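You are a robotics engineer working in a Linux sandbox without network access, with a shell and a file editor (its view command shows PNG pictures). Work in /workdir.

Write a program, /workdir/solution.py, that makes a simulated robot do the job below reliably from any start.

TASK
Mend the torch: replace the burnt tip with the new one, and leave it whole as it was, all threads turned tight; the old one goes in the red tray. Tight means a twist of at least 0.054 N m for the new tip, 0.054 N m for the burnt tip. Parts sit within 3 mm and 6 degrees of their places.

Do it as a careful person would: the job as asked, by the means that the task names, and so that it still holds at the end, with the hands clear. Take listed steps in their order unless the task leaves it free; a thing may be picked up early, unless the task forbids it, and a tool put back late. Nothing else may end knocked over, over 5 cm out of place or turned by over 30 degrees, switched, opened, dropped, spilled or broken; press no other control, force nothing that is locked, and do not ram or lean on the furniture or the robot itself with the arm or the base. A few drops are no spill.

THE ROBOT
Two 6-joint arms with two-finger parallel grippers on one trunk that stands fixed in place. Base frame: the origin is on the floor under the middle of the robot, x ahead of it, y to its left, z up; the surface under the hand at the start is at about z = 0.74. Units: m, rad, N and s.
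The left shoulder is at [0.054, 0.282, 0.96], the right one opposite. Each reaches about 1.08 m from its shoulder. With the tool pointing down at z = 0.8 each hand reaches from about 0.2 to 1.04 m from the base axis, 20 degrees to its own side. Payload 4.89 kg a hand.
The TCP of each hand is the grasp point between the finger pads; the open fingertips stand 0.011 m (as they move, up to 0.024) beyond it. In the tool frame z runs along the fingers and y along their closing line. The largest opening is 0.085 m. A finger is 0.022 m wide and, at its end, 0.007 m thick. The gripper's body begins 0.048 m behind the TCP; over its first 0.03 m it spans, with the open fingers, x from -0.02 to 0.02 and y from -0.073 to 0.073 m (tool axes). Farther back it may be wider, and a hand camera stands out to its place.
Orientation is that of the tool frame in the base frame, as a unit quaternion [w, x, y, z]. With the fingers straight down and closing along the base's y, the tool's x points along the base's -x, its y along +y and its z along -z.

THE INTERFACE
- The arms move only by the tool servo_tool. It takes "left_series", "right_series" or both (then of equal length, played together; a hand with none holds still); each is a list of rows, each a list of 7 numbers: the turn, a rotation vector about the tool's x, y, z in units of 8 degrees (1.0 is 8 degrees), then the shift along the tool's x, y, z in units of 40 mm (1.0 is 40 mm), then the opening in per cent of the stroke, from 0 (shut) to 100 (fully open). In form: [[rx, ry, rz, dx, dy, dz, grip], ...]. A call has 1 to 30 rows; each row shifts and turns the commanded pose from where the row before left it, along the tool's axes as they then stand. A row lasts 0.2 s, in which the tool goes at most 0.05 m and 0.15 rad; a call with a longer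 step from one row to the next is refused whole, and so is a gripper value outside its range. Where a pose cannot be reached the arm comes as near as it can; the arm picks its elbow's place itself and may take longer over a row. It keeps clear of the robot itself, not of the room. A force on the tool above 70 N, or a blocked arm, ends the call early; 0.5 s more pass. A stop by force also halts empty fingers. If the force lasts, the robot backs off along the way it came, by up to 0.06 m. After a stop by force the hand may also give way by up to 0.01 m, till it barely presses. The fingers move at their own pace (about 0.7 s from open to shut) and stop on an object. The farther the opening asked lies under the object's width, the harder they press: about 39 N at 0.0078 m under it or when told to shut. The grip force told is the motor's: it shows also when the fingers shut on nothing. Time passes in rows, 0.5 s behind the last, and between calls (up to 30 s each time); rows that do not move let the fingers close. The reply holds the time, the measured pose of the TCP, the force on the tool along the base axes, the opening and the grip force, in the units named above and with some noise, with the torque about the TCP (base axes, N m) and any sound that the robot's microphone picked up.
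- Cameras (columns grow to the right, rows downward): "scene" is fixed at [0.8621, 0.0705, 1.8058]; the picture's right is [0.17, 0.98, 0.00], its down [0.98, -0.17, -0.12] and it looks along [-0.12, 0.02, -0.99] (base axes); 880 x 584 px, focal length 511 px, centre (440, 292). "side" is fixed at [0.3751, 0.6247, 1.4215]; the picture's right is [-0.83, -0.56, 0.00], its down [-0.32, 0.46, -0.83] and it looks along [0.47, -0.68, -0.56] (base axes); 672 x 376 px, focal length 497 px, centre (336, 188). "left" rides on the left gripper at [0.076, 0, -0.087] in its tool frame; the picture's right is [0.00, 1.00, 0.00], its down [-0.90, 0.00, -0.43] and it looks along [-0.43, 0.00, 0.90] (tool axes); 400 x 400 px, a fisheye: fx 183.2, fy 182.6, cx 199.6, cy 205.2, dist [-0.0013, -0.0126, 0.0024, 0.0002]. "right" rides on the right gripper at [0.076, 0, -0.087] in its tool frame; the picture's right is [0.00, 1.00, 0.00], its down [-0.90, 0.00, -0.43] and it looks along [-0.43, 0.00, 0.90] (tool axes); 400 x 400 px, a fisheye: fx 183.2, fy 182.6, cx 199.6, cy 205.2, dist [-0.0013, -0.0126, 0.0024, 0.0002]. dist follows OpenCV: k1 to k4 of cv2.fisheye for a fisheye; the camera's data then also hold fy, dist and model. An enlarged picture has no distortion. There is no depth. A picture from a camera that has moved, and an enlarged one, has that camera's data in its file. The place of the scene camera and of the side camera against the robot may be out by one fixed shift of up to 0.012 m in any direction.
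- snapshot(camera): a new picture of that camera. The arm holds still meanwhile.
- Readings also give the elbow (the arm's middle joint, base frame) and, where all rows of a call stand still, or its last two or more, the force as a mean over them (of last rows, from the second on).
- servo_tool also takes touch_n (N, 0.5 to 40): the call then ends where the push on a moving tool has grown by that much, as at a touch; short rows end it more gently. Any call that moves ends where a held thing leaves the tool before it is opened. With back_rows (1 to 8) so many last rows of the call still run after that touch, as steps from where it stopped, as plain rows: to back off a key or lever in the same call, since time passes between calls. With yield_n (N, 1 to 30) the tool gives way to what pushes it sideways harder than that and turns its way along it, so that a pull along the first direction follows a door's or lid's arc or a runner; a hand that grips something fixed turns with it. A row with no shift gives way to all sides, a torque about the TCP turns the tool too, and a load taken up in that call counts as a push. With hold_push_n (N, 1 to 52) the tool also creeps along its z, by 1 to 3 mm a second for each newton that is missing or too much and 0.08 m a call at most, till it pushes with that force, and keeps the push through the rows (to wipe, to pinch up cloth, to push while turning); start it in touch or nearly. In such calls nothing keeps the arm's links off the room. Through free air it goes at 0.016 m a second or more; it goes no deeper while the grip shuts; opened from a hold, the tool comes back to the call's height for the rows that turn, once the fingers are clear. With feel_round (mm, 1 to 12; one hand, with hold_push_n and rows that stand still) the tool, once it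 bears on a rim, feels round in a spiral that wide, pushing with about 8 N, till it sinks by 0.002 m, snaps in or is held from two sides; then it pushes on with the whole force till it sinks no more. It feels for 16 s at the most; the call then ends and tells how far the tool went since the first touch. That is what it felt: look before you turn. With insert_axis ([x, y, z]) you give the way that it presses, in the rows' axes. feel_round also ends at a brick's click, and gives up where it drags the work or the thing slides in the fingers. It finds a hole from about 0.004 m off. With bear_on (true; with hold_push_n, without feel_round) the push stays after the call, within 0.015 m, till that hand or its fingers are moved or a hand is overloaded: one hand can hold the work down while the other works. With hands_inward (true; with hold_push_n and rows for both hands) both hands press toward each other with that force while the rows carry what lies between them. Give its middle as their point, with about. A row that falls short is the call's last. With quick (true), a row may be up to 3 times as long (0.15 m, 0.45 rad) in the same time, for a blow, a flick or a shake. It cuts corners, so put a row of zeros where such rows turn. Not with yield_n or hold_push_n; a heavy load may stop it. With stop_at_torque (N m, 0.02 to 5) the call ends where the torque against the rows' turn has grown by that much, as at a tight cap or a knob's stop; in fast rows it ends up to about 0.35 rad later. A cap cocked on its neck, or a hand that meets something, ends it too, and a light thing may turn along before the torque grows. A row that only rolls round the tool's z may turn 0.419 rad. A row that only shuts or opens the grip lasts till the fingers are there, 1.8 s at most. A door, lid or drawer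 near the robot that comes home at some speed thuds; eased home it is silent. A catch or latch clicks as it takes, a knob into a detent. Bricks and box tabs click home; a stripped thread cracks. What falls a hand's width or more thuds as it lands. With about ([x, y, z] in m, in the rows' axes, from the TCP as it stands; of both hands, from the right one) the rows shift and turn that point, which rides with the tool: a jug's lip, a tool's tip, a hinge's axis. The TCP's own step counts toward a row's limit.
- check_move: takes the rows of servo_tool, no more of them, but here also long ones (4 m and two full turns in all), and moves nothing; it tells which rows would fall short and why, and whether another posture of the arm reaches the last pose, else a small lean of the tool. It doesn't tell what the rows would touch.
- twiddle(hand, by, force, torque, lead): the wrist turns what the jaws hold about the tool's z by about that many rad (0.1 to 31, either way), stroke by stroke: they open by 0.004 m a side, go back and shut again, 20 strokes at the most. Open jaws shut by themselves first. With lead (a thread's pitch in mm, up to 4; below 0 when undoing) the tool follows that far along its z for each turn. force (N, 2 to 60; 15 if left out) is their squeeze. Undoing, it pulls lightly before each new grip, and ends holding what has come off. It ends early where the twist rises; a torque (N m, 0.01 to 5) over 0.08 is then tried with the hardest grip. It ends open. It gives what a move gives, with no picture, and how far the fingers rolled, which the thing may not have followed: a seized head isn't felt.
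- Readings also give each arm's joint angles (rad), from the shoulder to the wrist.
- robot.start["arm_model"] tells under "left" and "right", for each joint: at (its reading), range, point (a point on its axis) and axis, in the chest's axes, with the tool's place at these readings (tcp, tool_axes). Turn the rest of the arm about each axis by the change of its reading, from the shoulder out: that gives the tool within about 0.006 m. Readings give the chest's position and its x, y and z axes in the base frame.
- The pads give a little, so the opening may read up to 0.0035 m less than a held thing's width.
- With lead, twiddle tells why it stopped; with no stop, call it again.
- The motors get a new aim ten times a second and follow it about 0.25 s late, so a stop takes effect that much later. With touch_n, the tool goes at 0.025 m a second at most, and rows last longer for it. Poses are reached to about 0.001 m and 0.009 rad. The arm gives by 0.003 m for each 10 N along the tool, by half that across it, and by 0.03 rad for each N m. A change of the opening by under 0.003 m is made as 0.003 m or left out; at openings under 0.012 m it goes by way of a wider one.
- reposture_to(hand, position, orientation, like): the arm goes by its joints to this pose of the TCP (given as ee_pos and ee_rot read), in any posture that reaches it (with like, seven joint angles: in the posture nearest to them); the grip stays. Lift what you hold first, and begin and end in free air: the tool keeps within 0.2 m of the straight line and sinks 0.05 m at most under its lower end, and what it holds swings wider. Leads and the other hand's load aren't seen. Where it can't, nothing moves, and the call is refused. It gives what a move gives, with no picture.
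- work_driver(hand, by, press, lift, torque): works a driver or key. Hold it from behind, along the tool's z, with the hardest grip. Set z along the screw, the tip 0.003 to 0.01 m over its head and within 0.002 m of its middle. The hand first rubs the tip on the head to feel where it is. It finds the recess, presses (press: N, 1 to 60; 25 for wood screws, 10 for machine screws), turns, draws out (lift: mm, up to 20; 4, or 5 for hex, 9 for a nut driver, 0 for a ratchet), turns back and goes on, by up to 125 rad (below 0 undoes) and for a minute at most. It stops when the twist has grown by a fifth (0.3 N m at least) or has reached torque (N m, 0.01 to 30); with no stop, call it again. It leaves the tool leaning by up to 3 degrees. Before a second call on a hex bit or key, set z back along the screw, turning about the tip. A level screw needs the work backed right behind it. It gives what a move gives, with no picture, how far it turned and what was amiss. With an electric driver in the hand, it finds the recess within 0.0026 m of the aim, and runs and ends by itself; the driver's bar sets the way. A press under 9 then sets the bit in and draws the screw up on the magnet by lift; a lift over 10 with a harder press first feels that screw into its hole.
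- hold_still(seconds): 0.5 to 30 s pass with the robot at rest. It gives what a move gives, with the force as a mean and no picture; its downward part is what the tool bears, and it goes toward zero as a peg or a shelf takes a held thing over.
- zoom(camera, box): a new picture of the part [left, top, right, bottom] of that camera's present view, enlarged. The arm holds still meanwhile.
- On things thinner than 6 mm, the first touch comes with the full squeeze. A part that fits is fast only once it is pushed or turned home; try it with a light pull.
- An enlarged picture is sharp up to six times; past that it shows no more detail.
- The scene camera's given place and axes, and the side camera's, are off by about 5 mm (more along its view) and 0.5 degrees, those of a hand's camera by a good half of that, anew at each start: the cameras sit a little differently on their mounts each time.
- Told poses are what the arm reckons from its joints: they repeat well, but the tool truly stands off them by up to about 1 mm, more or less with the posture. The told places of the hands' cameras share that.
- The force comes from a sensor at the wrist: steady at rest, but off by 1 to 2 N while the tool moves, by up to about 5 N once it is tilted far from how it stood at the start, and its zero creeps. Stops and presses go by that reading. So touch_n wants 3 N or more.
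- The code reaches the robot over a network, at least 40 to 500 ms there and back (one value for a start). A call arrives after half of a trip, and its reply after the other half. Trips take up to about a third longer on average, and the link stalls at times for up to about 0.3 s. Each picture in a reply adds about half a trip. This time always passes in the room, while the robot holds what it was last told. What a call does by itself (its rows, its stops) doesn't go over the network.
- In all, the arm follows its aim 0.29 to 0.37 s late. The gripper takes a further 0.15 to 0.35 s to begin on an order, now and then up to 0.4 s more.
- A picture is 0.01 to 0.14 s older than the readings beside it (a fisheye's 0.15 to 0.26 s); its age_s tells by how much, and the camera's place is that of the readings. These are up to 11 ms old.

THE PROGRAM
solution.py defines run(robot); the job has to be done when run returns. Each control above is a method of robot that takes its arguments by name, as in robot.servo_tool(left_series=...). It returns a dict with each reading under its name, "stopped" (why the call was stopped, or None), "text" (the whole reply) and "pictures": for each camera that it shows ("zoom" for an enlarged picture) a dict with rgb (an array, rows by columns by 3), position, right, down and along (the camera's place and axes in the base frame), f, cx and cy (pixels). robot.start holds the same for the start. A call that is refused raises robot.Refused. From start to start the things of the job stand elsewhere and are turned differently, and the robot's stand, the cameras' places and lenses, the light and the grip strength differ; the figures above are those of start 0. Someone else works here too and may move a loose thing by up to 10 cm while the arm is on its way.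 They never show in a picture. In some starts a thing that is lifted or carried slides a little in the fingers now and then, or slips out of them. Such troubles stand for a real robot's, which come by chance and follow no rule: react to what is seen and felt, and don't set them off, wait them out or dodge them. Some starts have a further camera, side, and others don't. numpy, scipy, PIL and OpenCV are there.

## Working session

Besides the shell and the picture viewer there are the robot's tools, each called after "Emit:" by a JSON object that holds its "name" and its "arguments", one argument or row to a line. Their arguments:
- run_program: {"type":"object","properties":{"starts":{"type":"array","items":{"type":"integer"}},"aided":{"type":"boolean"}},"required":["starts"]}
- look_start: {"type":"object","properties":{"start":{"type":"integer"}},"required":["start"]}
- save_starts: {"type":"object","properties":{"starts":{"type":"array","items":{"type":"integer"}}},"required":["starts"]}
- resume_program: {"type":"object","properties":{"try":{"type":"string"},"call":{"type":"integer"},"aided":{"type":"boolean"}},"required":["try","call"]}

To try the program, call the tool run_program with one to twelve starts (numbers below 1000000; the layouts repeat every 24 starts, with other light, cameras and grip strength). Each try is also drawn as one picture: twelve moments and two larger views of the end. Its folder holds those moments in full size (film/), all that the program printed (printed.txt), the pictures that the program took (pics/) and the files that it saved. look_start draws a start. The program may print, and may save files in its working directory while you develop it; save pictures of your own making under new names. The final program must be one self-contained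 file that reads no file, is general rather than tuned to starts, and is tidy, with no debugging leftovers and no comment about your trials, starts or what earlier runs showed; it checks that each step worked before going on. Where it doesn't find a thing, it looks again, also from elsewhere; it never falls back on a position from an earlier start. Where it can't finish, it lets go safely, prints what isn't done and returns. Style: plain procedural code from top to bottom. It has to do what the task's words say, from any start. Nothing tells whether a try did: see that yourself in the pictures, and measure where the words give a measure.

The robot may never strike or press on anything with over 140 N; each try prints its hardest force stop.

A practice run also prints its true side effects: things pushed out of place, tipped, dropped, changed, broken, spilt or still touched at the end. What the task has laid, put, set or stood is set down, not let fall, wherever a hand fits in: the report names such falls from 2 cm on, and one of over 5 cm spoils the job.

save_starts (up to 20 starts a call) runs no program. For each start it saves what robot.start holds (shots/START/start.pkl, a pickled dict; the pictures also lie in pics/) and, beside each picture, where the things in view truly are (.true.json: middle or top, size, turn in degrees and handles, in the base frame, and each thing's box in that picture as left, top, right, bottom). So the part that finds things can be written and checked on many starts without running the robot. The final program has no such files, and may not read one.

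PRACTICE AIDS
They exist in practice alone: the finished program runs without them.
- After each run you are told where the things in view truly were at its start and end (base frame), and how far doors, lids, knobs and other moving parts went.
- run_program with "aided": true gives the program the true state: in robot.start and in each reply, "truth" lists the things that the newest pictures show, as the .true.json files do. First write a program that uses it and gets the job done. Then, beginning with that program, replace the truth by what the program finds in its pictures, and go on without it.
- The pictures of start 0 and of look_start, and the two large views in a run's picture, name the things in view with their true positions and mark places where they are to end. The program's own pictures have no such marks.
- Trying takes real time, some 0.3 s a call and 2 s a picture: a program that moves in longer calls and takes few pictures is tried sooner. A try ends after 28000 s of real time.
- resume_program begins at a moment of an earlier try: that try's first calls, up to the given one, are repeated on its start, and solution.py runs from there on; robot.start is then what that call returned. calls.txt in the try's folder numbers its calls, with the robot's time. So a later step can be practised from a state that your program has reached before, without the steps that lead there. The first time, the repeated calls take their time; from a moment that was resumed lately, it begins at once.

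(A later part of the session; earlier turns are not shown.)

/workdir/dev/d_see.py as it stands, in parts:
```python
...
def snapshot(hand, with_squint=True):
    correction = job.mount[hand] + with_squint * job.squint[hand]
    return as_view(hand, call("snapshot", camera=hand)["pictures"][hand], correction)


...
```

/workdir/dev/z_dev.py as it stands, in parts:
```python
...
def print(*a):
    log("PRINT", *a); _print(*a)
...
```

```bash
cd /workdir; cat dev/d_see.py; cat dev/z_dev.py; cat dev/mk.sh
```

```text
# ---------------------------------------------------------------- pictures

HUES = {"blue": (126, 25, 0.25), "red": (-16, 14, 0.55), "copper": (-49, 15, 0.25), "brass": (-75, 14, 0.35)}
BLURS = (0.011, 0.0045, 0.0015)


def project(view, points):
    """Pixel places of points in the base frame."""
    x, y, z = np.moveaxis((points - view["position"]) @ np.array([view["right"], view["down"], view["along"]]).T, -1, 0)
    if view.get("model") == "fisheye":
        radius = np.hypot(x, y) + 1e-9
        angle = np.arctan2(radius, z)
        scale = angle * np.polyval([*view["dist"][::-1], 1], angle ** 2) / radius
    else:
        scale = 1 / np.maximum(z, 1e-3)
    return np.stack([view["cx"] + view["f"] * scale * x, view["cy"] + view.get("fy", view["f"]) * scale * y], -1)


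def sample(image, pixels):
    flat = pixels.reshape(-1, pixels.shape[-2], 2).astype(np.float32) - 0.5
    return cv2.remap(image, flat, None, cv2.INTER_LINEAR).reshape(*pixels.shape[:-1], *image.shape[2:])


def as_view(hand, picture, correction):
    """A picture of a hand's camera, with the camera at its measured place."""
    position = picture["position"] + tool(hand)[:3, :3] @ correction
    return dict(picture, hand=hand, gap=gap(hand), correction=correction, position=position)


def snapshot(hand, with_squint=True):
    correction = job.mount[hand] + with_squint * job.squint[hand]
    return as_view(hand, call("snapshot", camera=hand)["pictures"][hand], correction)


def zoom(wide, target, half):
    """An enlarged picture of what a wide one shows within half of a target."""
    size = half / np.linalg.norm(target - wide["position"]) * wide["f"]
    centre = np.clip(project(wide, target), size, len(wide["rgb"]) - size)
    reply = call("zoom", camera=wide["hand"], box=[*(centre - size).tolist(), *(centre + size).tolist()])
    return as_view(wide["hand"], reply["pictures"]["zoom"], wide["correction"])


def in_sight(view, pixels):
    """Which places of a wide picture lie in its round field and aren't hidden by the fingers."""
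    u, v = np.moveaxis((pixels - [view["cx"], view["cy"]]) / view["f"], -1, 0)
    between = (np.abs(u) < 0.27) & (v < 0.5) & (view["gap"] > 0.08)
    return (np.hypot(u, v) < 1.02) & ((v < (0.13 if view["gap"] > 0.08 else -0.03)) | between)


def chroma(view):
    """Red and blue against green, and brightness, all as logarithms."""
    red, green, blue = np.log(cv2.GaussianBlur(view["rgb"].astype(np.float32), (0, 0), 0.7) + 8).transpose(2, 0, 1)
    return np.dstack([red - green, blue - green, green])


def tint(view, colour):
    """For each pixel, from 0 to 1: has it this colour?"""
    red, blue, light = chroma(view).transpose(2, 0, 1)
    if colour in HUES:
        hue, width, saturation = HUES[colour]
        off = (np.degrees(np.arctan2(blue, red)) - hue + 180) % 360 - 180
        return np.exp(-0.5 * (off / width) ** 2) * np.clip(np.hypot(red, blue) / saturation, 0, 1) ** 2
    mat = job.mat[view["hand"]]
    light = light - mat[2]
    bare = np.exp(-0.5 * (np.hypot(red - mat[0], blue - mat[1]) / 0.065) ** 4) * np.clip(4 * light + 4.4, 0, 1)
    grey = (1 - bare) * np.clip(3 - np.hypot(red, blue) / 0.15, 0, 1)
    return {"mat": bare, "steel": grey, "white": grey * np.clip(3 * light + 1.2, 0, 1),
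            "dark": grey * np.clip(-3 * light - 1.0, 0, 1)}[colour].astype(np.float32)


def edge_map(view, blur):
    """Strength and direction of the colour edges in a picture, at a blur given as an angle."""
    blur = max(1, blur * view["f"])
    image = cv2.GaussianBlur(view["rgb"].astype(np.float32), (0, 0), blur)
    light = cv2.GaussianBlur(image.mean(2), (0, 0), 4 * blur + 4)[..., None] + 30
    dx, dy = (cv2.Sobel(image, -1, *order) * blur / 8 / light for order in ((1, 0), (0, 1)))
    return np.dstack([(dx * dx).sum(2), (dx * dy).sum(2), (dy * dy).sum(2)])


def edge_match(view, edges, points, tangents):
    """For each point of a model's outline, from 0 to 1: does an edge run there, and that way?"""
    pixels = project(view, points)
    tx, ty = np.moveaxis(unit(project(view, points + 1e-4 * tangents) - pixels), -1, 0)
    xx, xy, yy = np.moveaxis(sample(edges, pixels), -1, 0)
    across = xx * ty * ty - 2 * xy * tx * ty + yy * tx * tx
    strength = np.sqrt(np.maximum(2 * across - xx - yy, 0))
    return strength / (strength + 0.06)


def climb(score, best, spread, rounds=7):
    """Random search for the highest score, narrowing as it goes."""
    for _ in range(rounds):
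        trials = best + spread * job.random.standard_normal((160, len(best)))
        trials[0] = best
        elite = trials[np.argsort(-score(trials))[:14]]
        best, spread = elite[0], 0.35 * spread + 0.75 * elite.std(0)
    return best, score(best[None])[0]


def search(scores, centre, scope, spread):
    """The best fit within scope of a centre: found on the most blurred score, followed through the sharper ones."""
    fits = []
    for _ in range(4):
        trials = np.array(centre) + np.array(scope) * job.random.uniform(-1, 1, (1000, len(scope)))
        best = climb(scores[1], trials[np.argmax(scores[0](trials))], np.array(spread))[0]
        fits.append(climb(scores[2], best, np.array(spread) / 4))
    return max(fits, key=lambda fit: fit[1])


def strokes(ends, step):
    """Points and tangents along straight edges, each given by its two ends."""
    lines = [np.linspace(a, b, int(np.linalg.norm(b - a) / step) + 2) for a, b in np.array(ends, float)]
    return np.concatenate(lines), np.concatenate([unit(np.gradient(points, axis=0)) for points in lines])


# ---------------------------------------------------------------- surveying the bench

# Coloured rectangles by which a thing is known from above: colour, height, from x, to x, half width, weight.
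TORCH_PATCHES = [("red", 0.06, 0.123, 0.159, 0.007, 1.0), ("red", 0.06, 0.1, 0.18, 0.03, -1.0),
                 ("blue", 0.008, 0.032, 0.22, 0.04, 4.0), ("blue", 0.008, 0.02, 0.232, 0.052, -4.0),
                 ("brass", 0.038, 0.24, 0.255, 0.008, 0.7)]
TRAY_PATCHES = [("red", height, -half, half, half - 0.015, weight) for height in (0.0, 0.03)
                for half, weight in ((0.06, 2.0), (0.075, -1.5))]


def survey_poses(hand, scatter=0.0):
    for x, y, yaw in ((0.42, 0.2, 2.45), (0.78, 0.3, 2.45), (0.78, 0.1, 2.25), (0.62, 0.12, 0)):
        x, y = np.array([x, y]) + scatter * job.random.uniform((-1, -0.5), (0, 2))
        yield frame([x, y * SIDE[hand], 1.05], turn("z", yaw * SIDE[hand]) @ DOWN)


def calibrate(hand):
    """Measure where the camera truly sits on the hand, from where it sees the fingertips."""
    use(hand)
    for pose in survey_poses(hand):
        travel(hand, pose)
        set_opening(hand, 0.04)
        pose, y, z = tool(hand), gap(hand) / 2 + 0.0002, fingertip(gap(hand))
        view = zoom(snapshot(hand), carry(pose, 0.012 * UP), 0.032)
        ends = np.array([((0.011, y + 0.002, z), (0.011, y + 0.006, z)), ((-0.008, y, z), (0.007, y, z)),
                         ((-0.011, y, z - 0.004), (-0.011, y, z - 0.025)),
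                         ((0.011, y + 0.007, z - 0.002), (0.011, y + 0.007, z - 0.012)),
                         ((0.011, y + 0.002, z - 0.002), (0.011, y + 0.002, z - 0.034)),
                         ((0.011, y + 0.002, z - 0.0348), (0.011, y + 0.006, z - 0.0348))])
        ends = carry(pose, np.r_[ends, ends * [1, -1, 1]])
        points = np.linspace(ends[:, 0], ends[:, 1], 10).reshape(-1, 3)
        tangents = np.tile(unit(ends[:, 1] - ends[:, 0]), (10, 1))
        scores = [lambda trials, edges=edge_map(view, blur):
                  edge_match(view, edges, points - trials[:, None], tangents).mean(1) for blur in BLURS]
        offset, score = search(scores, [0, 0, 0], [0.012] * 3, [0.0015] * 3)
        if score > 0.6:
            job.mount[hand] = offset @ pose[:3, :3]
            return
    raise Trouble(f"the {hand} camera does not make out the fingers")


def carve(view):
    """Whatever a wide view shows against the bare mat is empty, and so is all above it."""
    pixels = project(view, voxels())
    job.solid &= ~(in_sight(view, pixels) & (sample(cv2.erode(tint(view, "mat"), np.ones((2, 2))), pixels) > 0.6))
    job.solid = np.logical_and.accumulate(job.solid, axis=2)


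def survey(scatter=0.0):
    """Wide views of the bench by both hands, from the usual places or from others scattered round them."""
    views = []
    for hand in sorted(SIDE, key=lambda hand: hand != job.busy):
        use(hand)
        job.opening[hand] = STROKE
        colours = []
        for pose in survey_poses(hand, scatter):
            travel(hand, pose)
            views.append(snapshot(hand, with_squint=False))
            pixels = project(views[-1], at_height(BENCH[50:200:4, 100:300:4], 0))
            colours.append(sample(chroma(views[-1]), pixels)[in_sight(views[-1], pixels)])
        job.mat[hand] = np.median(np.concatenate(colours), 0)
    return views


def plan_view(views, colour, height):
    """The bench from above at a height: how far the views agree on a colour."""
    total, count = 0, 0
    for view in views:
        pixels = project(view, at_height(BENCH, height))
        seen = in_sight(view, pixels)
        total, count = total + seen * sample(tint(view, colour), pixels), count + seen
    return (total / np.maximum(count, min(2, len(views)))).astype(np.float32)


def match_patches(views, patches):
    """The pose on the bench at which coloured rectangles fit best, or None if they fit nowhere."""
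    plans = {key: plan_view(views, *key) for key in {patch[:2] for patch in patches}}
    reach = int(max(patch[3] for patch in patches) / CELL) + 12
    grid = np.stack(np.mgrid[-reach:reach + 1, -reach:reach + 1], -1) * CELL
    best, most = None, 1.0
    for yaw in np.radians(np.arange(0, 360, 3)):
        x, y = np.moveaxis(grid @ turn("z", yaw)[:2, :2], -1, 0)
        kernels = dict.fromkeys(plans, 0)
        for colour, height, start, end, half, weight in patches:
            inside = (x > start) & (x < end) & (np.abs(y) < half)
            kernels[colour, height] += weight * inside / inside.sum()
        score = sum(cv2.filter2D(plans[key], -1, kernels[key], borderType=cv2.BORDER_CONSTANT) for key in plans)
        if score.max() > most:
            best, most = frame(at_height(BENCH.reshape(-1, 2)[score.argmax()], 0), turn("z", yaw)), score.max()
    return best


def changes(views):
    """The bench from above: how much it differs from what the first survey showed from the same places."""
    total, count = 0 * BENCH[..., 0], 0
    for view, first in product(views, job.first_views):
        if np.linalg.norm(view["position"] - first["position"]) < 0.008:
            now, then = (project(each, at_height(BENCH, 0.012)) for each in (view, first))
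            seen = in_sight(view, now) & in_sight(first, then)
            change = sample(chroma(view), now) - sample(chroma(first), then)
            change = np.linalg.norm((change - np.median(change[seen], 0)) * [2, 2, 1], axis=-1)
            total, count = total + seen * np.clip(change - 0.08, 0, 0.3), count + seen
    return cv2.GaussianBlur(ndimage.grey_opening(total / np.maximum(count, 2), 3), (0, 0), 2)


def sightings(views, part):
    """Places where the part may be, the likeliest first: where something has changed, or a spot has its hue."""
    score = np.maximum(changes(views) - 0.08, 0)
    if part.colour in HUES:
        plan = plan_view(views, part.colour, 0.01)
        spot, around = (cv2.GaussianBlur(plan, (0, 0), size * part.width / CELL) for size in (1 / 3, 1.25))
        score += spot - around
    peaks = (score == ndimage.maximum_filter(score, 15)) & (score > 0.03)
    for other in job.parts:
        if other.pose is not None:
            score[np.linalg.norm(BENCH - middle(other)[:2], axis=-1) < 0.025] /= 2
    return at_height(BENCH[peaks][np.argsort(-score[peaks])], 0.01)


# ---------------------------------------------------------------- looking closely

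def outline(part):
    """The part's edges as seen from far out on its y axis: points, tangents, and the end that each needs in view."""
    profile = np.array(part.profile) / 1000
    flanks = [((side * r0, 0, h0), (side * r1, 0, h1)) for (h0, r0), (h1, r1) in zip(profile, profile[1:])
              if h1 - h0 > 0.002 for side in (1, -1)]
    points, tangents = strokes(flanks, part.length / 16)
    ends = np.zeros(len(points))
    for height, radius, bore in part.rims:
        end = np.sign(height / 1000 - part.length / 2) * (height / 1000 in (0, part.length))
        angles = np.linspace(0, np.pi * (1 + abs(end)), int(1.5 * radius * (1 + abs(end))), endpoint=False)
        points = np.r_[points, np.c_[radius * np.cos(angles), radius * np.sin(angles), height + 0 * angles] / 1000]
        tangents = np.r_[tangents, np.c_[-np.sin(angles), np.cos(angles), 0 * angles]]
        ends = np.r_[ends, end * (bore | (angles > np.pi))]
    return points, tangents, ends


def swatches(part):
    """Points on the coloured stretch of the part, and beside it, as seen from there."""
    heights = np.linspace(*part.coloured, 12) / 1000
    radii = np.interp(heights, *np.array(part.profile).T / 1000)
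    on = np.concatenate([np.c_[side * radii, np.sqrt(1 - side ** 2) * radii, heights] for side in (-0.75, 0, 0.75)])
    return on, np.concatenate([np.c_[side * (radii + 0.003), 0 * radii, heights] for side in (-1, 1)])


def likeness(part, view, blur):
    """A function that scores how well the part's outline and colour fit a view, for trial middles and axes."""
    (points, tangents, ends), places = outline(part), swatches(part)
    edges, colour = edge_map(view, blur), cv2.GaussianBlur(tint(view, part.colour), (0, 0), max(1, blur * view["f"]))

    def score(middles, axes):
        sights, axes = np.broadcast_arrays(unit(view["position"] - middles), axes)
        across = unit(np.cross(sights, axes))
        feet, basis = (middles - axes * part.length / 2)[:, None], np.stack([across, np.cross(axes, across), axes], 1)
        shown = np.clip(5 * np.outer((sights * axes).sum(1), ends), 0, 1) + (ends == 0)
        match = np.average(edge_match(view, edges, feet + points @ basis, tangents @ basis), 1, shown)
        inner, outer = (sample(colour, project(view, feet + swatch @ basis)).mean(1) for swatch in places)
        return match + 0.5 * (inner - outer)

    return score


def axis_of(yaw, rise):
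    return np.stack([np.cos(yaw) * np.cos(rise), np.sin(yaw) * np.cos(rise), np.sin(rise)], -1)


def fit_part(part, views, place):
    """The pose of the part near a place, standing or lying, that fits the views best; and how well it fits."""
    scores = [lambda trials, singles=[likeness(part, view, blur) for view in views]:
              np.mean([single(trials[:, :3], axis_of(*trials[:, 3:].T)) for single in singles], 0) for blur in BLURS]
    height, scope = (part.seat + 0.025, [0.008, 0.008, 0.03]) if over_head(place) else (0.002, [0.02, 0.02, 0.003])
    standing, lying = (at_height(place[:2], height + size / 2) for size in (part.length, part.width))
    fits = [search(scores, [*standing, 0, np.pi / 2], [*scope, 0, 0], [0.002] * 3 + [0, 0])]
    for yaw in () if over_head(place) else (0, np.pi):
        fit = search(scores, [*lying, yaw, 0], [*scope, np.pi / 2, 0], [0.002] * 3 + [0.1, 0.1])
        if abs(fit[0][4]) < 0.7:
            fits.append(fit)
    (*centre, yaw, rise), score = max(fits, key=lambda fit: fit[1])
    axes = turn("ZY", [yaw + np.pi, (rise if abs(rise) > 0.07 else 0) - np.pi / 2])
    pose = frame(centre - axes[:, 2] * part.length / 2, axes)
    clearance = carry(pose, part.skin)[:, 2].min() - TABLE
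    return shifted(pose, -clearance * UP * (clearance < 0.002)), score


def look(place, distance, hands, count=2):
    """Yields wide views of a place from different sides, by the first of the hands that can get there."""
    sights = []
    map_obstacles()
    for _ in range(count):
        options = []
        for (rank, hand), lean, yaw, offset in product(enumerate(hands), (0, 0.45), HEADINGS, (-0.03, 0.02, 0.07)):
            axes = turn("ZYZ", [bearing(hand, place), -lean, yaw]) @ DOWN
            pose = frame(place - axes @ [offset, 0, distance], axes)
            sight = unit(carry(pose, CAMERA) - place)
            if sight[2] > 0.7 and (job.held is None or offset > 0.05):
                spare = job.obstacles.query(place + np.arange(0.05, 0.15, 0.01)[:, None] * sight)[0].min()
                apart = min([1, *(np.linalg.norm(sight - other) for other in sights)]) + min(0.5, np.hypot(*sight[:2]))
                merit = 2 * min(spare, 0.03) + 0.06 * apart - 0.002 * swing(hand, pose) - 0.2 * rank - 0.02 * lean
                options.append(option(hand, pose, merit, STROKE, sight=sight))
        best = choose(options, "no camera can be brought over the place")
        hands, sights = [best.hand], sights + [best.sight]
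        use(best.hand)
        if job.held is None:
            job.opening[best.hand] = STROKE
        travel(best.hand, best.pose)
        view = snapshot(best.hand)
        carve(view)
        yield view


def middle(part):
    return carry(part.pose, part.length / 2 * UP)


def upright(part):
    return part.pose[2, 2] > 0.99


def over_head(place):
    return np.linalg.norm(place[:2] - job.torch[:2, 3]) < 0.015 and place[2] > TABLE + 0.09


def measure_head(shroud):
    """Look at the shroud from all round. That gives the head's place, and what error is left in the camera's."""
    place = middle(shroud)
    views = [zoom(view, place, 0.06) for view in look(place, 0.075, job.hands, 4)]
    across = np.array([[view["right"], view["down"]] for view in views])
    scores = [lambda trials, singles=[likeness(shroud, view, blur) for view in views]:
              np.mean([single(place + trials[:, :2] @ np.eye(2, 3) - trials[:, 2:] @ axes, UP)
                       for single, axes in zip(singles, across)], 0) for blur in BLURS]
    best, score = search(scores, [0] * 4, [0.01, 0.01, 0.003, 0.003], [0.0015] * 4)
    if score > shroud.sure:
        job.torch[:2, 3] += best[:2]
        job.squint[job.busy] = best[2:] @ across[-1] @ tool(job.busy)[:3, :3]
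    return score > shroud.sure


def examine(part, place):
    """Look closely for a part near a place, and again if it seems off to one side. Notes its pose if it is there."""
    for _ in range(2):
        views = [zoom(view, place, 0.025 + part.length / 2) for view in look(place, 0.075, job.hands)]
        pose, score = fit_part(part, views, place)
        aim, place = place, carry(pose, part.length / 2 * UP)
        if not 0.4 < score < 0.85 or np.linalg.norm(place - aim) < 0.01:
            break
    if score > part.sure:
        part.pose = pose
        claim(carry(pose, part.skin))
    return score > part.sure


def still_there(part):
    """Does the working hand's camera show the part where it is thought to be?"""
    single = likeness(part, zoom(snapshot(job.busy), middle(part), 0.025 + part.length / 2), BLURS[1])
    return single(middle(part) + block(*[(-0.002, 0.002)] * 3, 0.001), part.pose[:3, 2]).max() > 0.37


def locate(part):
    """Look for a part where it was last known to be, on the torch, and all over the bench. Tells if it is found."""
    if part.pose is not None:
        part.last = middle(part)
    on_torch = job.torch[:3, 3] + (part.seat + part.length / 2) * UP
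    places = [part.last, on_torch] if np.linalg.norm((part.last - on_torch)[:2]) > 0.04 else [on_torch, part.last]
    if any(examine(part, place) for place in places):
        return True
    part.pose, views = None, []
    for scatter in (0, 0.06, 0.12):
        views += survey(scatter)
        for place in sightings(views, part)[:6]:
            with suppress(Trouble):
                if examine(part, place):
                    return True
    return False


def locate_tray():
    tray = match_patches(list(look(job.tray[:3, 3], 0.17, [job.busy] if job.held else job.hands)), TRAY_PATCHES)
    if tray is None and job.held is None:
        tray = match_patches(survey(0.06), TRAY_PATCHES)
    if tray is None:
        raise Trouble("the red tray is not where it was")
    job.tray = tray




# ================================================================ development harness
import pickle, time, traceback
np.set_printoptions(precision=1, suppress=True, linewidth=200)
NAMES = {"shroud": "torch shroud", "diffuser": "gas diffuser", "burnt tip": "burnt tip", "new tip": "new tip"}
DEV = SimpleNamespace(truth={}, fits=[], hands=[], log=[], use_truth=True, surveys=[], there=[])
_print = print
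def log(*a):
    DEV.log.append(f"{job.readings.get('time', 0):6.0f} " + " ".join(str(x) for x in a)); open("log.txt", "a").write(DEV.log[-1] + "\n")
def print(*a):
    log("PRINT", *a); _print(*a)
_call = call
def call(control, **arguments):
    r = _call(control, **arguments)
    if r.get("pictures") and r.get("truth"):
        for t in r["truth"]:
            if "centre" in t: DEV.truth[t["name"]] = dict(t, at=r.get("time", job.readings.get("time")))
    s = r.get("stopped")
    if s and "changed by as much" not in s: log("   stop:", control, s[:130], "z", round(tool(job.busy)[2, 3], 4), "gap", gap(job.busy))
    return r
_fit = fit_part
def fit_part(part, views, place):
    pose, score = _fit(part, views, place)
    t = DEV.truth.get(NAMES[part.name]); mid = carry(pose, part.length / 2 * UP)
    DEV.fits.append(dict(name=part.name, views=views, place=place, torch=job.torch.copy(), truth=t, pose=pose, score=score, mat=dict(job.mat), mount=dict(job.mount)))
    yaw = np.degrees(np.arctan2(pose[1, 2], pose[0, 2])); tilt = np.degrees(np.arccos(min(1, pose[2, 2])))
    if t is None:
        log("fit", part.name, f"{score:.2f}", mid * 1e3, f"yaw {yaw:.0f} tilt {tilt:.0f}"); return pose, score
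    err = (mid - t["centre"]) * 1e3
    log("fit", part.name, f"{score:.2f} err", err, f"yaw {yaw:.0f}/{t['yaw']} tilt {tilt:.0f}/{t['tilt']}", "at", np.array(t["centre"]) * 1e3)
    if DEV.use_truth and (np.linalg.norm(err) > 2.5 or score < part.sure):
        log("   FIT BAD")
    return pose, score
def wrap(name):
    f = globals()[name]
    def g(part, *a):
        log(name, part.name); return f(part, *a)
    globals()[name] = g
for n in ("take", "put_aside", "discard", "install"): wrap(n)
_check = check_hold
def check_hold():
    hand, part = job.busy, job.held
    want = tool(hand) @ job.grip.in_hand; mid = carry(want, part.length / 2 * UP)
    if DEV.use_truth:
        v = zoom(snapshot(hand), mid, 0.045); t = DEV.truth.get(NAMES[part.name])
        DEV.hands.append(dict(name=part.name, view=v, tool=tool(hand), in_hand=job.grip.in_hand.copy(), truth=t, mat=dict(job.mat)))
        if t: log("   held", hand, part.name, "gap", gap(hand), "off(tool)", (t["centre"] - mid) @ tool(hand)[:3, :3] * 1e3, f"tilt {np.degrees(np.arccos(min(1, want[2,2]))):.0f}/{t['tilt']}", "tcp", tool(hand)[:3, 3] * 1e3)
    _check()
_slide = apparent_slide
def apparent_slide(part):
    s = _slide(part); log(f"   slide {s[0] * 1e3:.1f} score {s[1]:.2f} bias {getattr(job.grip, 'bias', 0) * 1e3:.1f}"); return s
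_still = still_there
def still_there(part):
    v = zoom(snapshot(job.busy), middle(part), 0.025 + part.length / 2); single = likeness(part, v, BLURS[1])
    s = single(middle(part) + block(*[(-0.002, 0.002)] * 3, 0.001), part.pose[:3, 2]).max(); log(f"   there {part.name} {s:.2f}")
    DEV.there.append(dict(name=part.name, view=v, pose=part.pose.copy(), score=s))
    return s > 0.37
_head = measure_head
def measure_head(shroud):
    m = dict(job.mount); t0 = job.torch.copy(); ok = _head(shroud); t = DEV.truth.get("torch shroud")
    log("head", ok, job.busy, "moved", (job.torch - t0)[:2, 3] * 1e3, "mount", m[job.busy] * 1e3, "+", job.squint[job.busy] * 1e3, "err", t and (job.torch[:2, 3] - t["centre"][:2]) * 1e3)
    return ok
_tray = locate_tray
def locate_tray():
    old = job.tray.copy(); _tray(); t = DEV.truth.get("red tray")
    log("tray moved", (job.tray - old)[:2, 3] * 1e3, "err", t and (job.tray[:2, 3] - t["centre"][:2]) * 1e3)
_choose = choose
def choose(options, complaint):
    t0 = time.process_time(); g = _choose(options, complaint)
    if hasattr(g, "span"):
        log("   grip", g.hand, f"span {g.span} open {g.opening} stands {g.stands} room {room(g.hand, g.pose, g.opening) * 1e3:.1f} away", g.away * 1e3, "axis in hand", g.in_hand[:3, 2] * 100, f"cpu {time.process_time() - t0:.0f}")
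    return g
_survey = survey
def survey(scatter=0.0):
    log("survey", scatter); v = _survey(scatter); DEV.surveys.append(dict(views=v, truth=dict(DEV.truth), mat=dict(job.mat))); return v
CHAOS = {}
DEV.drops = []; DEV.rng = None
_play = play
def play(hand, poses, **options):
    chance, most = CHAOS.get(job.held and job.held.name, (0, 0))
    if chance and not options and 9 < len(poses) < 31 and DEV.drops.count(job.held.name) < most and DEV.rng.random() < chance and (DEV.drops.count(job.held.name) == 0 or job.parts[3].home):
        k = int(len(poses) * DEV.rng.choice([0.0, 0.08, 0.2, 0.6, 0.7])); rows = [row(hand, a, b) for a, b in zip(poses, poses[1:])]
        for r in rows[k:]: r[6] = 100 * (gap(hand) + 0.008) / STROKE
        call("servo_tool", **{hand + "_series": rows[:k + 5]}); DEV.drops.append(job.held.name)
        log("DROP", job.held.name, poses[min(k + 2, len(poses) - 1)][:3, 3] * 1e3); set_opening(hand, 0)
        return "the held thing left the tool"
    return _play(hand, poses, **options)
_run = run
def run(robot):
    DEV.use_truth = bool(robot.start.get("truth")); t0 = time.process_time(); DEV.rng = np.random.default_rng(int(robot.start["pictures"]["scene"]["rgb"].sum()))
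    try:
        _run(robot)
    except Exception:
        log(traceback.format_exc()); _print(traceback.format_exc()[-600:])
    log("end cpu", round(time.process_time() - t0))
    pickle.dump(dict(fits=DEV.fits, hands=DEV.hands, surveys=DEV.surveys, there=DEV.there), open("dev.pkl", "wb"))
cd /workdir/dev; cat a_head.py b_motion.py c_room.py d_see.py e_handle.py $1 > ../solution.py
```

```bash
cd /workdir; cat runs/028_start28/log.txt | cut -c1-220; ls runs/028_start28
```

```text
    25 survey 0
   103 head True left moved [ 0.5 -2.4] mount [-0.4  2.3  0. ] + [-1.1 -0.3 -0.5] err [ 0.5 -0.4]
   119 fit new tip 0.26 err [ -2.5 -15.9 138.9] yaw -0/22.0 tilt 0/90 at [583.  91. 746.]
   119    FIT BAD
   134 fit new tip 0.98 err [ 1.7 -0.3  0.5] yaw 22/22.0 tilt 90/90 at [583.  91. 746.]
   134 take new tip
   134    grip left span 0.012 open 0.028 stands True room 5.9 away [32.7 13.  35.5] axis in hand [ 71.1   0.  -70.3] cpu 0
   141    stop: servo_tool stopped in row 14 (left hand): the force on the tool passed its limit at 81 N (the readings are from after the stop); the commande z 0.8891 gap 0.0285
   141 PRINT Trying again: the left arm did not get where it was sent (stopped in row 14 (left hand): the force on the tool passed its limit at 81 N (the readings are from after the stop); the commanded pose is now the m
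   155 fit new tip 0.25 err [  5.8 -28.3 144.5] yaw 180/22.0 tilt 0/90 at [583.  91. 746.]
   155    FIT BAD
   168 fit new tip 0.99 err [ 1.8 -0.3  0.5] yaw 23/22.0 tilt 90/90 at [583.  91. 746.]
   168 take new tip
   168    grip left span 0.012 open 0.028 stands False room 14.9 away [29.5 12.7 38.3] axis in hand [ 76.7   0.  -64.2] cpu 1
   180    there new tip 0.87
   193    held left new tip gap 0.0087 off(tool) [-0.7 -0.3 -0. ] tilt 90/90 tcp [631.5 111.5 805.7]
   193 put_aside new tip
   198    held left new tip gap 0.0087 off(tool) [-0.2 -0.1 -0.4] tilt 90/90 tcp [676.7 159.7 818.8]
   204    held left new tip gap 0.0087 off(tool) [-0.3 -0.6  0.2] tilt 90/90 tcp [676.5 159.3 767.1]
   222 fit new tip 0.90 err [ 0.5 -0.4  0.5] yaw 29/29.0 tilt 90/90 at [659. 150. 746.]
   222 take new tip
   222    grip left span 0.012 open 0.028 stands True room 17.7 away [ 0.  0. 50.] axis in hand [-71.1  -0.  -70.3] cpu 0
   230    there new tip 1.00
   240    held left new tip gap 0.0141 off(tool) [-0.1  0.4  0.5] tilt 90/90 tcp [666.  153.4 816.7]
   240 put_aside new tip
   251    held left new tip gap 0.0141 off(tool) [ 0.8 -0.1  0.5] tilt 0/0 tcp [670.  137.4 820.4]
   259    held left new tip gap 0.0141 off(tool) [ 1.  -0.8  0.9] tilt 0/0 tcp [670.7 137.2 770.9]
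   275 fit new tip 0.95 err [ 0.7 -0.2  0. ] yaw -0/60.0 tilt 0/0 at [660. 120. 762.]
   289 fit shroud 1.05 err [-0.   0.2 -0.2] yaw 0/-71.0 tilt 0/2 at [584.  71. 871.]
   289 take shroud
   289    grip left span 0.027 open 0.043 stands True room 9.1 away [ 0.  0. 80.] axis in hand [   0.   -0. -100.] cpu 0
   294    there shroud 1.11
   303    slide 2.0 score 0.58 bias 0.0
   308    held left shroud gap 0.0261 off(tool) [ 0.4 -0.3 20.9] tilt 0/1 tcp [584.2  71.6 958.4]
   308    slide 22.5 score 0.56 bias 2.0
   308    there diffuser 0.35
   315    there diffuser 0.35
   320    there diffuser 0.35
   325    there diffuser 0.41
   325 put_aside shroud
   333    held left shroud gap 0.0261 off(tool) [-0.  -0.2  0.3] tilt 0/1 tcp [449.8  60.2 853.3]
   333    slide 1.5 score 0.47 bias 2.0
   341    held left shroud gap 0.0261 off(tool) [ 0.4 -0.1  0.5] tilt 0/1 tcp [450.2  60.3 803.5]
   341    slide 2.0 score 0.52 bias 2.0
   356 fit shroud 1.08 err [ 0.8 -0.1  0.5] yaw -0/-75.0 tilt 0/0 at [450.  60. 774.]
   373 fit diffuser 1.02 err [ 0.8 -0.2 -0.3] yaw 180/-81.0 tilt 0/0 at [585.  70. 870.]
   373 take diffuser
   373    grip left span 0.02 open 0.036 stands True room 8.7 away [ 0.  0. 80.] axis in hand [  -0.   -0. -100.] cpu 0
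   380    there diffuser 1.18
   390    slide 1.8 score 0.63 bias 0.0
   395    held left diffuser gap 0.0195 off(tool) [ 0.3 -0.2 -0.2] tilt 0/0 tcp [585.3  69.8 962.8]
   395    slide 1.5 score 0.72 bias 1.8
   395 put_aside diffuser
   402    held left diffuser gap 0.0195 off(tool) [ 0.3  0.5 -0.5] tilt 0/0 tcp [449.5 -60.2 820.5]
   402    slide 1.8 score 0.62 bias 1.8
   411    held left diffuser gap 0.0192 off(tool) [-0.1  0.4 -0.1] tilt 0/0 tcp [448.6 -59.9 769.9]
   411    slide 1.5 score 0.58 bias 1.8
   425 fit diffuser 0.94 err [0.  0.3 0. ] yaw -0/-109.0 tilt 0/0 at [449. -60. 757.]
   440 fit burnt tip 1.01 err [ 0.5 -0.2  0.2] yaw 180/-89.0 tilt 0/0 at [585.  70. 879.]
   452 tray moved [ 3. -3.] err [ 1. -1.]
   452 discard burnt tip
   452 take burnt tip
   452    grip left span 0.012 open 0.028 stands True room 9.3 away [ 0.  0. 80.] axis in hand [   0.    0. -100.] cpu 0
   459    there burnt tip 1.05
   472    slide 2.0 score 0.74 bias 0.0
   594    stop: twiddle it has come off its thread and is still held z 0.9041 gap 0.0123
   598    held left burnt tip gap 0.0123 off(tool) [ 0.3 -0.2  4.2] tilt 0/0 tcp [584.6  70.1 984.2]
   598    slide 6.0 score 0.79 bias 2.0
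   613 tray moved [0. 0.] err [ 1. -1.]
   623    held left burnt tip gap 0.0123 off(tool) [0.7 0.5 1.7] tilt 29/29 tcp [473.1 217.7 829.3]
   623    slide 3.8 score 0.69 bias 2.0
   630    held left burnt tip gap 0.0123 off(tool) [0.6 0.4 1.3] tilt 28/29 tcp [473.3 217.  781. ]
   630    slide 4.8 score 0.55 bias 2.0
   647 fit burnt tip 1.00 err [ 0.7 -0.5 -0.2] yaw -120/-29.0 tilt 90/90 at [454. 226. 750.]
   659 tray moved [0. 0.] err [ 1. -1.]
   672 fit new tip 0.93 err [ 0.6 -0.3  0. ] yaw 0/60.0 tilt 0/0 at [660. 120. 762.]
   672 install new tip
   672 take new tip
   672    grip left span 0.012 open 0.028 stands True room 16.9 away [ 0.  0. 80.] axis in hand [  -0.   -0. -100.] cpu 0
   678    there new tip 0.93
   689    slide 2.5 score 0.87 bias 0.0
   693    held left new tip gap 0.0135 off(tool) [-0.3 -0.4  1.4] tilt 0/0 tcp [660.5 119.  855.4]
   693    slide 3.3 score 0.93 bias 2.5
   697    held left new tip gap 0.0135 off(tool) [ 0.3 -0.   1.3] tilt 0/0 tcp [584.8  69.7 977.3]
   697    slide 3.3 score 0.89 bias 2.5
   711    stop: servo_tool stopped in row 5 (left hand): it sank and bears again, or is held from two sides; the commanded pose is now the measured one z 0.8978 gap 0.0123
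   711    held left new tip gap 0.0123 off(tool) [-0.1 -0.1  0.8] tilt 1/0 tcp [585.   70.1 897.8]
   711    slide 3.5 score 0.89 bias 2.5
   822    stop: twiddle the twist at the wrist rose to the torque asked for z 0.8921 gap 0.0192
   837 fit new tip 0.98 err [ 0.4 -0.5  0.4] yaw 180/27.0 tilt 0/0 at [585.  70. 879.]
   848 fit diffuser 0.94 err [0.  0.3 0. ] yaw 180/-109.0 tilt 0/0 at [449. -60. 757.]
   848 install diffuser
   848 take diffuser
   848    grip left span 0.02 open 0.036 stands True room 30.0 away [ 0.  0. 80.] axis in hand [  -0.   -0. -100.] cpu 0
   854    there diffuser 0.93
   863    slide 2.3 score 0.57 bias 0.0
   867    held left diffuser gap 0.0192 off(tool) [ 0.1  0.3 -0.3] tilt 0/0 tcp [448.7 -60.2 849.7]
   867    slide 1.3 score 0.64 bias 2.3
   872    held left diffuser gap 0.0192 off(tool) [ 0.1 -0.3  0.2] tilt 0/0 tcp [586.4  70.  962.2]
   872    slide 1.3 score 0.70 bias 2.3
   890    stop: servo_tool stopped in row 5 (left hand): it sank and bears again, or is held from two sides; the commanded pose is now the measured one z 0.8833 gap 0.0192
   890    held left diffuser gap 0.0192 off(tool) [-0.3  0.2  0.3] tilt 1/1 tcp [584.5  70.2 883.3]
   890    slide 1.0 score 0.62 bias 2.3
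   906 fit diffuser 1.05 err [ 0.1 -0.3 -0.6] yaw 180/-79.0 tilt 0/0 at [585.  70. 870.]
   917 fit shroud 1.07 err [ 0.8 -0.1  0.5] yaw -0/-75.0 tilt 0/0 at [450.  60. 774.]
   917 install shroud
   917 take shroud
   917    grip left span 0.027 open 0.043 stands True room 30.0 away [ 0.  0. 80.] axis in hand [   0.   -0. -100.] cpu 0
   926    there shroud 1.07
   937    slide 1.0 score 0.67 bias 0.0
   941    held left shroud gap 0.0261 off(tool) [ 0.6  0.4 -0.1] tilt 0/0 tcp [450.3  59.3 862.4]
   941    slide 1.0 score 0.52 bias 1.0
   945    held left shroud gap 0.0261 off(tool) [-0.2 -0.  -0.3] tilt 0/0 tcp [585.8  69.1 956.2]
   945    slide 0.5 score 0.63 bias 1.0
   956    stop: servo_tool stopped in row 5 (left hand): it sank and bears again, or is held from two sides; the commanded pose is now the measured one z 0.8771 gap 0.0261
   956    held left shroud gap 0.0261 off(tool) [ 0.6  0.4 -0.4] tilt 1/0 tcp [585.3  69.3 877.1]
   956    slide 1.3 score 0.69 bias 1.0
   972 fit shroud 1.19 err [ 0.7 -0.5 -0.3] yaw 180/-75.0 tilt 0/0 at [585.  70. 870.]
   972 PRINT The torch is mended.
   983 end cpu 104
calls.txt
dev.pkl
film
film.png
log.txt
pics
printed.txt
solution.py
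```

```bash
cd /workdir; grep -n "" runs/028_start28/calls.txt | sed -n 40,80p | cut -c1-260; cat runs/028_start28/printed.txt | tail -30 | cut -c1-400; ls runs/028_start28/pics | head -60
```

```text
40:40 103.5 s snapshot
41:41 103.7 s zoom
42:42 110.4 s servo_tool
43:43 110.5 s snapshot
44:44 110.8 s zoom
45:45 117.7 s servo_tool
46:46 119.0 s servo_tool
47:47 119.1 s snapshot
48:48 119.4 s zoom
49:49 126.9 s servo_tool
50:50 127.0 s snapshot
51:51 127.3 s zoom
52:52 133.6 s servo_tool
53:53 133.7 s snapshot
54:54 133.9 s zoom
55:55 141.3 s servo_tool
56:56 142.7 s servo_tool
57:57 143.6 s servo_tool
58:58 146.8 s servo_tool
59:59 147.0 s snapshot
60:60 147.2 s zoom
61:61 154.1 s servo_tool
62:62 155.2 s servo_tool
63:63 155.3 s snapshot
64:64 155.6 s zoom
65:65 161.7 s servo_tool
66:66 161.8 s snapshot
67:67 162.1 s zoom
68:68 167.5 s servo_tool
69:69 167.7 s snapshot
70:70 168.0 s zoom
71:71 179.5 s servo_tool
72:72 179.6 s snapshot
73:73 179.8 s zoom
74:74 182.4 s servo_tool
75:75 183.3 s servo_tool
76:76 185.6 s servo_tool
77:77 186.5 s servo_tool
78:78 187.4 s servo_tool
79:79 188.3 s servo_tool
80:80 190.0 s servo_tool
Trying again: the left arm did not get where it was sent (stopped in row 14 (left hand): the force on the tool passed its limit at 81 N (the readings are from after the stop); the commanded pose is now the measured one)
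The torch is mended.
000_left.json
000_left.png
000_right.json
000_right.png
000_scene.json
000_scene.png
000_side.json
000_side.png
004_left.json
004_left.png
005_zoom.json
005_zoom.png
012_right.json
012_right.png
013_zoom.json
013_zoom.png
016_right.json
016_right.png
018_right.json
018_right.png
021_right.json
021_right.png
024_right.json
024_right.png
030_left.json
030_left.png
033_left.json
033_left.png
035_left.json
035_left.png
038_left.json
038_left.png
041_left.json
041_left.png
042_zoom.json
042_zoom.png
045_left.json
045_left.png
046_zoom.json
046_zoom.png
050_left.json
050_left.png
051_zoom.json
051_zoom.png
054_left.json
054_left.png
055_zoom.json
055_zoom.png
058_left.json
058_left.png
059_zoom.json
059_zoom.png
063_left.json
063_left.png
064_zoom.json
064_zoom.png
067_left.json
067_left.png
068_zoom.json
068_zoom.png
```

View /workdir/runs/028_start28/film.png

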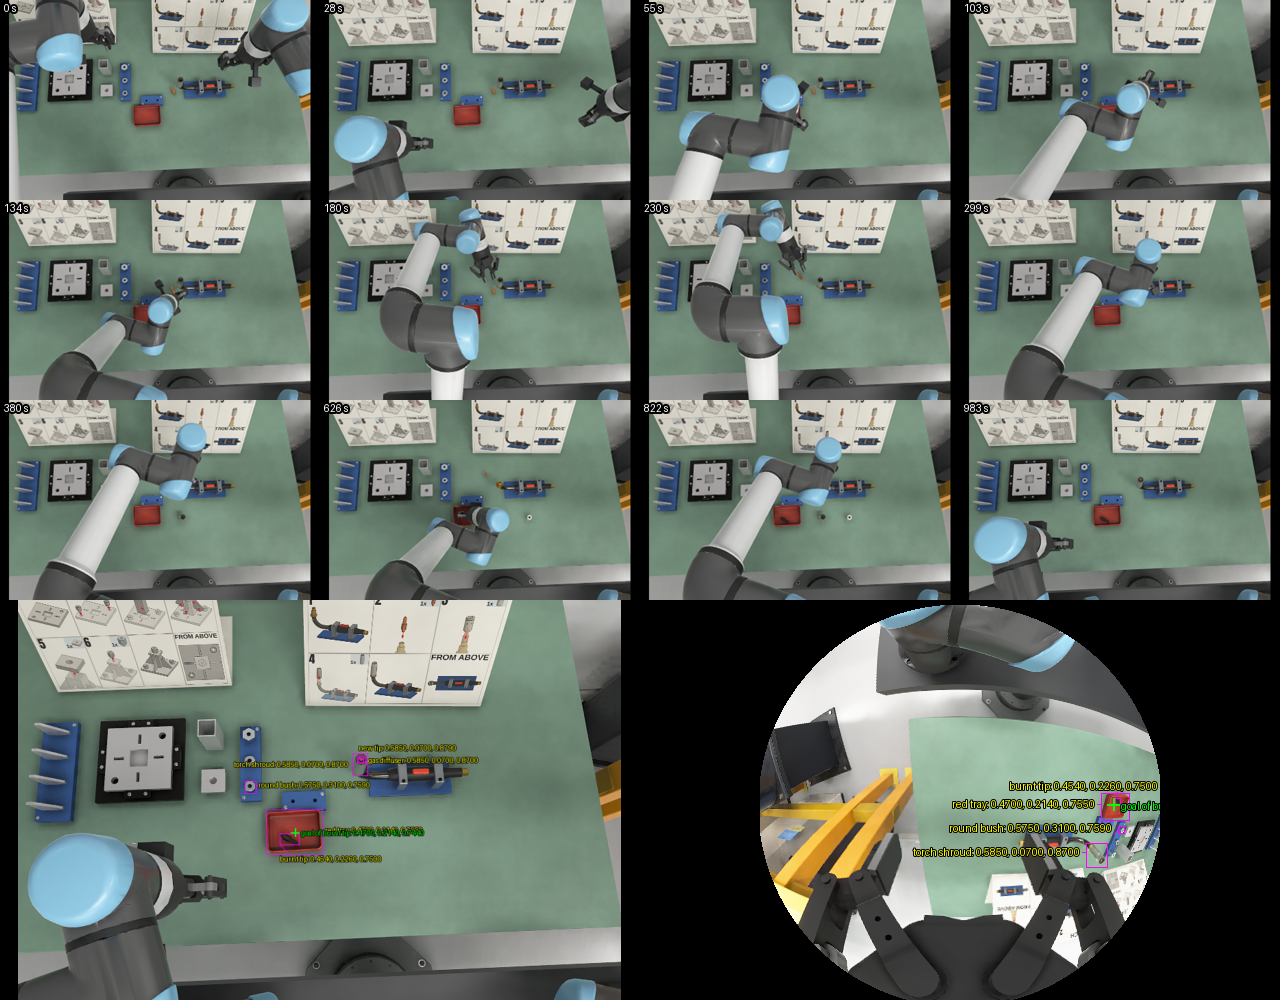

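```bash
cd /workdir; cat dev/x1.py; cat dev/off.py; cat dev/scene.py; cat > solution.py <<'E'
import numpy as np
def run(robot):
    s = robot.start
    print(s["text"][:1500])
    for c in ("scene","side","left"):
        try: robot.snapshot(camera=c)
        except Exception as e: print(e)
E
```

```text
np.set_printoptions(precision=1, suppress=True, linewidth=200)
def setup(robot, hand, opening):
    job.robot, job.readings, job.random = robot, robot.start, np.random.default_rng(0)
    job.opening = dict.fromkeys(SIDE, STROKE); job.opening[hand] = opening
    job.mount, job.squint = dict.fromkeys(SIDE, np.zeros(3)), dict.fromkeys(SIDE, np.zeros(3)); job.busy = hand
def show(tag, hand):
    r = call("snapshot", camera=hand); f = job.readings
    print(tag, tool(hand)[:3, 3] * 1e3, "F", np.array(f[hand + "_contact_force"]), [(t["name"][:5], np.array(t["centre"]) * 1e3, t["tilt"]) for t in r["truth"] if t["name"] in ("torch shroud", "gas diffuser") and "centre" in t])
def run(robot):
    hand = "left"; setup(robot, hand, 0.0); call("hold_still", seconds=0.5)
    home = tool(hand); show("start", hand)
    for k in range(4):
        print(withdraw(0.08 * UP)); show("up", hand)
        move(hand, shifted(home, 0.0 * UP), 0.005, touch_n=25); show("down", hand)
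    for k in range(8):
        withdraw(0.01 * UP); show("step", hand)
import pickle,glob,sys,os
for _f in 'a_head b_motion c_room d_see e_handle'.split(): exec(open(f'/workdir/dev/{_f}.py').read())
np.set_printoptions(precision=1,suppress=True,linewidth=200)
job.random=np.random.default_rng(0)
P={n:SimpleNamespace(name=n,**f) for n,f in PARTS.items()}
for p in P.values(): p.skin=skin(p)
def draw(part,v,pose,col=(255,255,0),im=None,k=1):
    im=cv2.resize(v['rgb'],None,fx=k,fy=k) if im is None else im
    if pose is None: return im
    a=pose[:3,2]; mid=pose[:3,3]+a*part.length/2; ac=unit(np.cross(v['position']-mid,a))
    o=outline(part); pts=pose[:3,3]+o[0][(o[2]==0)|(o[2]*(a@(v['position']-mid))>0)]@np.stack([ac,np.cross(a,ac),a])
    for u in project(v,pts)*k: cv2.circle(im,(int(u[0]),int(u[1])),1,col,-1)
    return im
def sheet(ims,cols,out='/tmp/a.png',w=None):
    if w: ims=[cv2.resize(i,(w,w),interpolation=cv2.INTER_AREA) for i in ims]
    while len(ims)%cols: ims.append(ims[0]*0)
    cv2.imwrite(out,np.vstack([np.hstack(ims[i:i+cols]) for i in range(0,len(ims),cols)])[:,:,::-1])
def label(im,t):
    cv2.putText(im,t,(3,16),0,0.55,(0,0,0),3); cv2.putText(im,t,(3,16),0,0.55,(255,255,255),1); return im
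exec(open('/workdir/dev/off.py').read())
def quat(R):
    x,y,z,w=Rotation.from_matrix(R).as_quat(); return [w,x,y,z]
def set_tool(hand,pose):
    job.readings[hand+'_ee_pos']=pose[:3,3].tolist(); job.readings[hand+'_ee_rot']=quat(pose[:3,:3]); job.readings[hand+'_finger_gap']=.085
def base(torch,tray):
    job.readings={}; job.opening=dict.fromkeys(SIDE,STROKE); job.busy=job.held=None; job.failed=[]; job.grippers={}
    for h in SIDE: set_tool(h,frame([.5,.3*SIDE[h],1.05],DOWN))
    job.torch,job.tray=torch,tray; job.parts=list(P.values())
    job.hands=sorted(SIDE,key=lambda hand: np.linalg.norm(job.torch[:3,3]-shoulder(hand)))
    for p in job.parts: p.pose=frame(job.torch[:3,3]+p.seat*UP); p.home=False
def scene(run):
    D=pickle.load(open(f'/workdir/runs/{run}/dev.pkl','rb')); S=D['surveys'][0]; job.mat=S['mat']
    base(D['fits'][0]['torch'],match_patches(S['views'],TRAY_PATCHES))
    job.solid=np.ones(voxels().shape[:3],bool)
    for v in S['views']: carve(v)
    job.front = np.percentile(BENCH[::3, ::3, 0][~job.solid[:, :, 0]], 1)
    job.solid[BENCH[::3, ::3, 0] < job.front] = False
    claim(np.r_[carry(job.torch, TORCH), carry(job.tray, block((-0.06, 0.06), (-0.045, 0.045), (0, 0)))])
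    tip=P['new tip']; tip.pose=D['fits'][0]['pose']; claim(carry(tip.pose,tip.skin))
    return D
def why(hand,pose,opening):
    if not reachable(hand,pose): return 'unreach',np.round(posture_of(hand,pose),2)
    shape, arm = gripper(opening), forearm(hand, pose)
    points, margins = np.r_[carry(pose, shape[:, :3]), arm], np.r_[shape[:, 3], np.full(len(arm), 0.065)]
    if (points[:, 2] - margins).min() < TABLE - 0.001: return 'table',((points[:, 2] - margins).min()-TABLE)*1e3
    d,i=job.obstacles.query(points); k=np.argmin(d-margins)
    return round((d-margins)[k]*1e3,1),(shape[k,:3]*1e3 if k<len(shape) else 'arm'),carry(np.linalg.inv(job.torch),job.obstacles.data[i[k]])*1e3
```

Emit:
{"name": "resume_program", "arguments": {
  "try": "028_start28",
  "call": 55,
  "aided": true
}}

```text
start 28: the program ran to its end; ended at 142 s after 3 calls; force stops 1, the hardest at 81 N; side effects: torch nozzle is still touched; picture: runs/029_start28/film.png
truly, at the start (base frame, m): gas diffuser middle [0.585, 0.07, 0.87], turned -90.0 degrees; new tip middle [0.583, 0.091, 0.746], turned 22.0 degrees; torch shroud middle [0.585, 0.07, 0.87], turned -90.0 degrees; burnt tip middle [0.585, 0.07, 0.879], turned -90.0 degrees; red tray top [0.47, 0.214, 0.744], turned 91.0 degrees; upright square tube middle [0.695, 0.395, 0.785], turned -90.0 degrees; round bush middle [0.635, 0.31, 0.759], turned -90.0 degrees; round bush middle [0.575, 0.31, 0.759], turned -90.0 degrees; hexagon boss middle [0.695, 0.31, 0.764], turned -90.0 degrees; square end piece middle [0.595, 0.395, 0.75], turned -90.0 degrees; leaflet middle [0.863, -0.036, 0.873], turned -93.0 degrees
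truly, at the end (base frame, m): new tip middle [0.583, 0.091, 0.746], turned 22.0 degrees; torch shroud middle [0.586, 0.07, 0.87], turned -90.0 degrees; burnt tip middle [0.585, 0.07, 0.879], turned -90.0 degrees; red tray top [0.47, 0.214, 0.744], turned 91.0 degrees; red tray middle [0.47, 0.214, 0.755], turned 91.0 degrees; round bush middle [0.575, 0.31, 0.759], turned -90.0 degrees; round bush middle [0.635, 0.31, 0.759], turned -90.0 degrees; hexagon boss middle [0.695, 0.31, 0.764], turned -90.0 degrees; leaflet middle [0.863, -0.036, 0.873], turned -93.0 degrees; square end piece middle [0.595, 0.395, 0.75], turned -90.0 degrees; upright square tube middle [0.695, 0.395, 0.785], turned -90.0 degrees
time: 141.3
left_ee_pos: [0.5587, 0.0911, 0.8891]
left_ee_rot: [0.104, 0.978, 0.175, -0.054]
left_contact_force: [-5.1, 1.3, 3.1]
left_ft_torque: [0.01, -0.08, -0.09]
left_finger_gap: 0.0285
left_grip_force: 0.1
left_joint angles: [0.26, 0.367, 0.0, 1.836, 2.194, 1.337, -2.529]
left_elbow: [0.2049, 0.374, 1.357]
right_ee_pos: [0.3302, -0.3602, 1.1202]
right_ee_rot: [-0.001, -0.001, 1.0, 0.0]
right_contact_force: [-0.2, -0.3, 0.5]
right_ft_torque: [0.04, -0.03, 0.0]
right_finger_gap: 0.0852
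right_grip_force: 0.0
right_joint angles: [-0.288, -0.614, 0.0, 2.044, 1.428, 1.573, -0.29]
right_elbow: [-0.1729, -0.3439, 1.3069]
left joints allow a turn about the tool's z of: [0.524, -5.585]
chest position: [-0.0002, -0.0001, 0.9601]
chest axes: [[1.0, 0.0001, 0.0002], [-0.0001, 1.0, 0.0], [-0.0002, 0.0, 1.0]]
stops so far: 1, the hardest at 81 N
stopped in row 14 (left hand): the force on the tool passed its limit at 81 N (the readings are from after the stop); the commanded pose is now the measured one
```

```bash
cd /workdir; ls runs/029_start28/pics; python3 - <<'E'
import cv2,glob,numpy as np
f=sorted(glob.glob('/workdir/runs/029_start28/pics/*.png')); print(f)
ims=[cv2.imread(x) for x in f[-3:]]
a=cv2.resize(ims[0][200:400,330:630],(900,600),interpolation=cv2.INTER_CUBIC); b=cv2.resize(ims[1],(900,504)); c=cv2.resize(ims[2],(600,600))
out=np.zeros((1104,1500,3),np.uint8); out[:600,:900]=a; out[600:,:900]=b; out[:600,900:]=c
cv2.imwrite('/tmp/a.png',out)
E
```

```text
076_scene.json
076_scene.png
077_side.json
077_side.png
078_left.json
078_left.png
['/workdir/runs/029_start28/pics/076_scene.png', '/workdir/runs/029_start28/pics/077_side.png', '/workdir/runs/029_start28/pics/078_left.png']
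```

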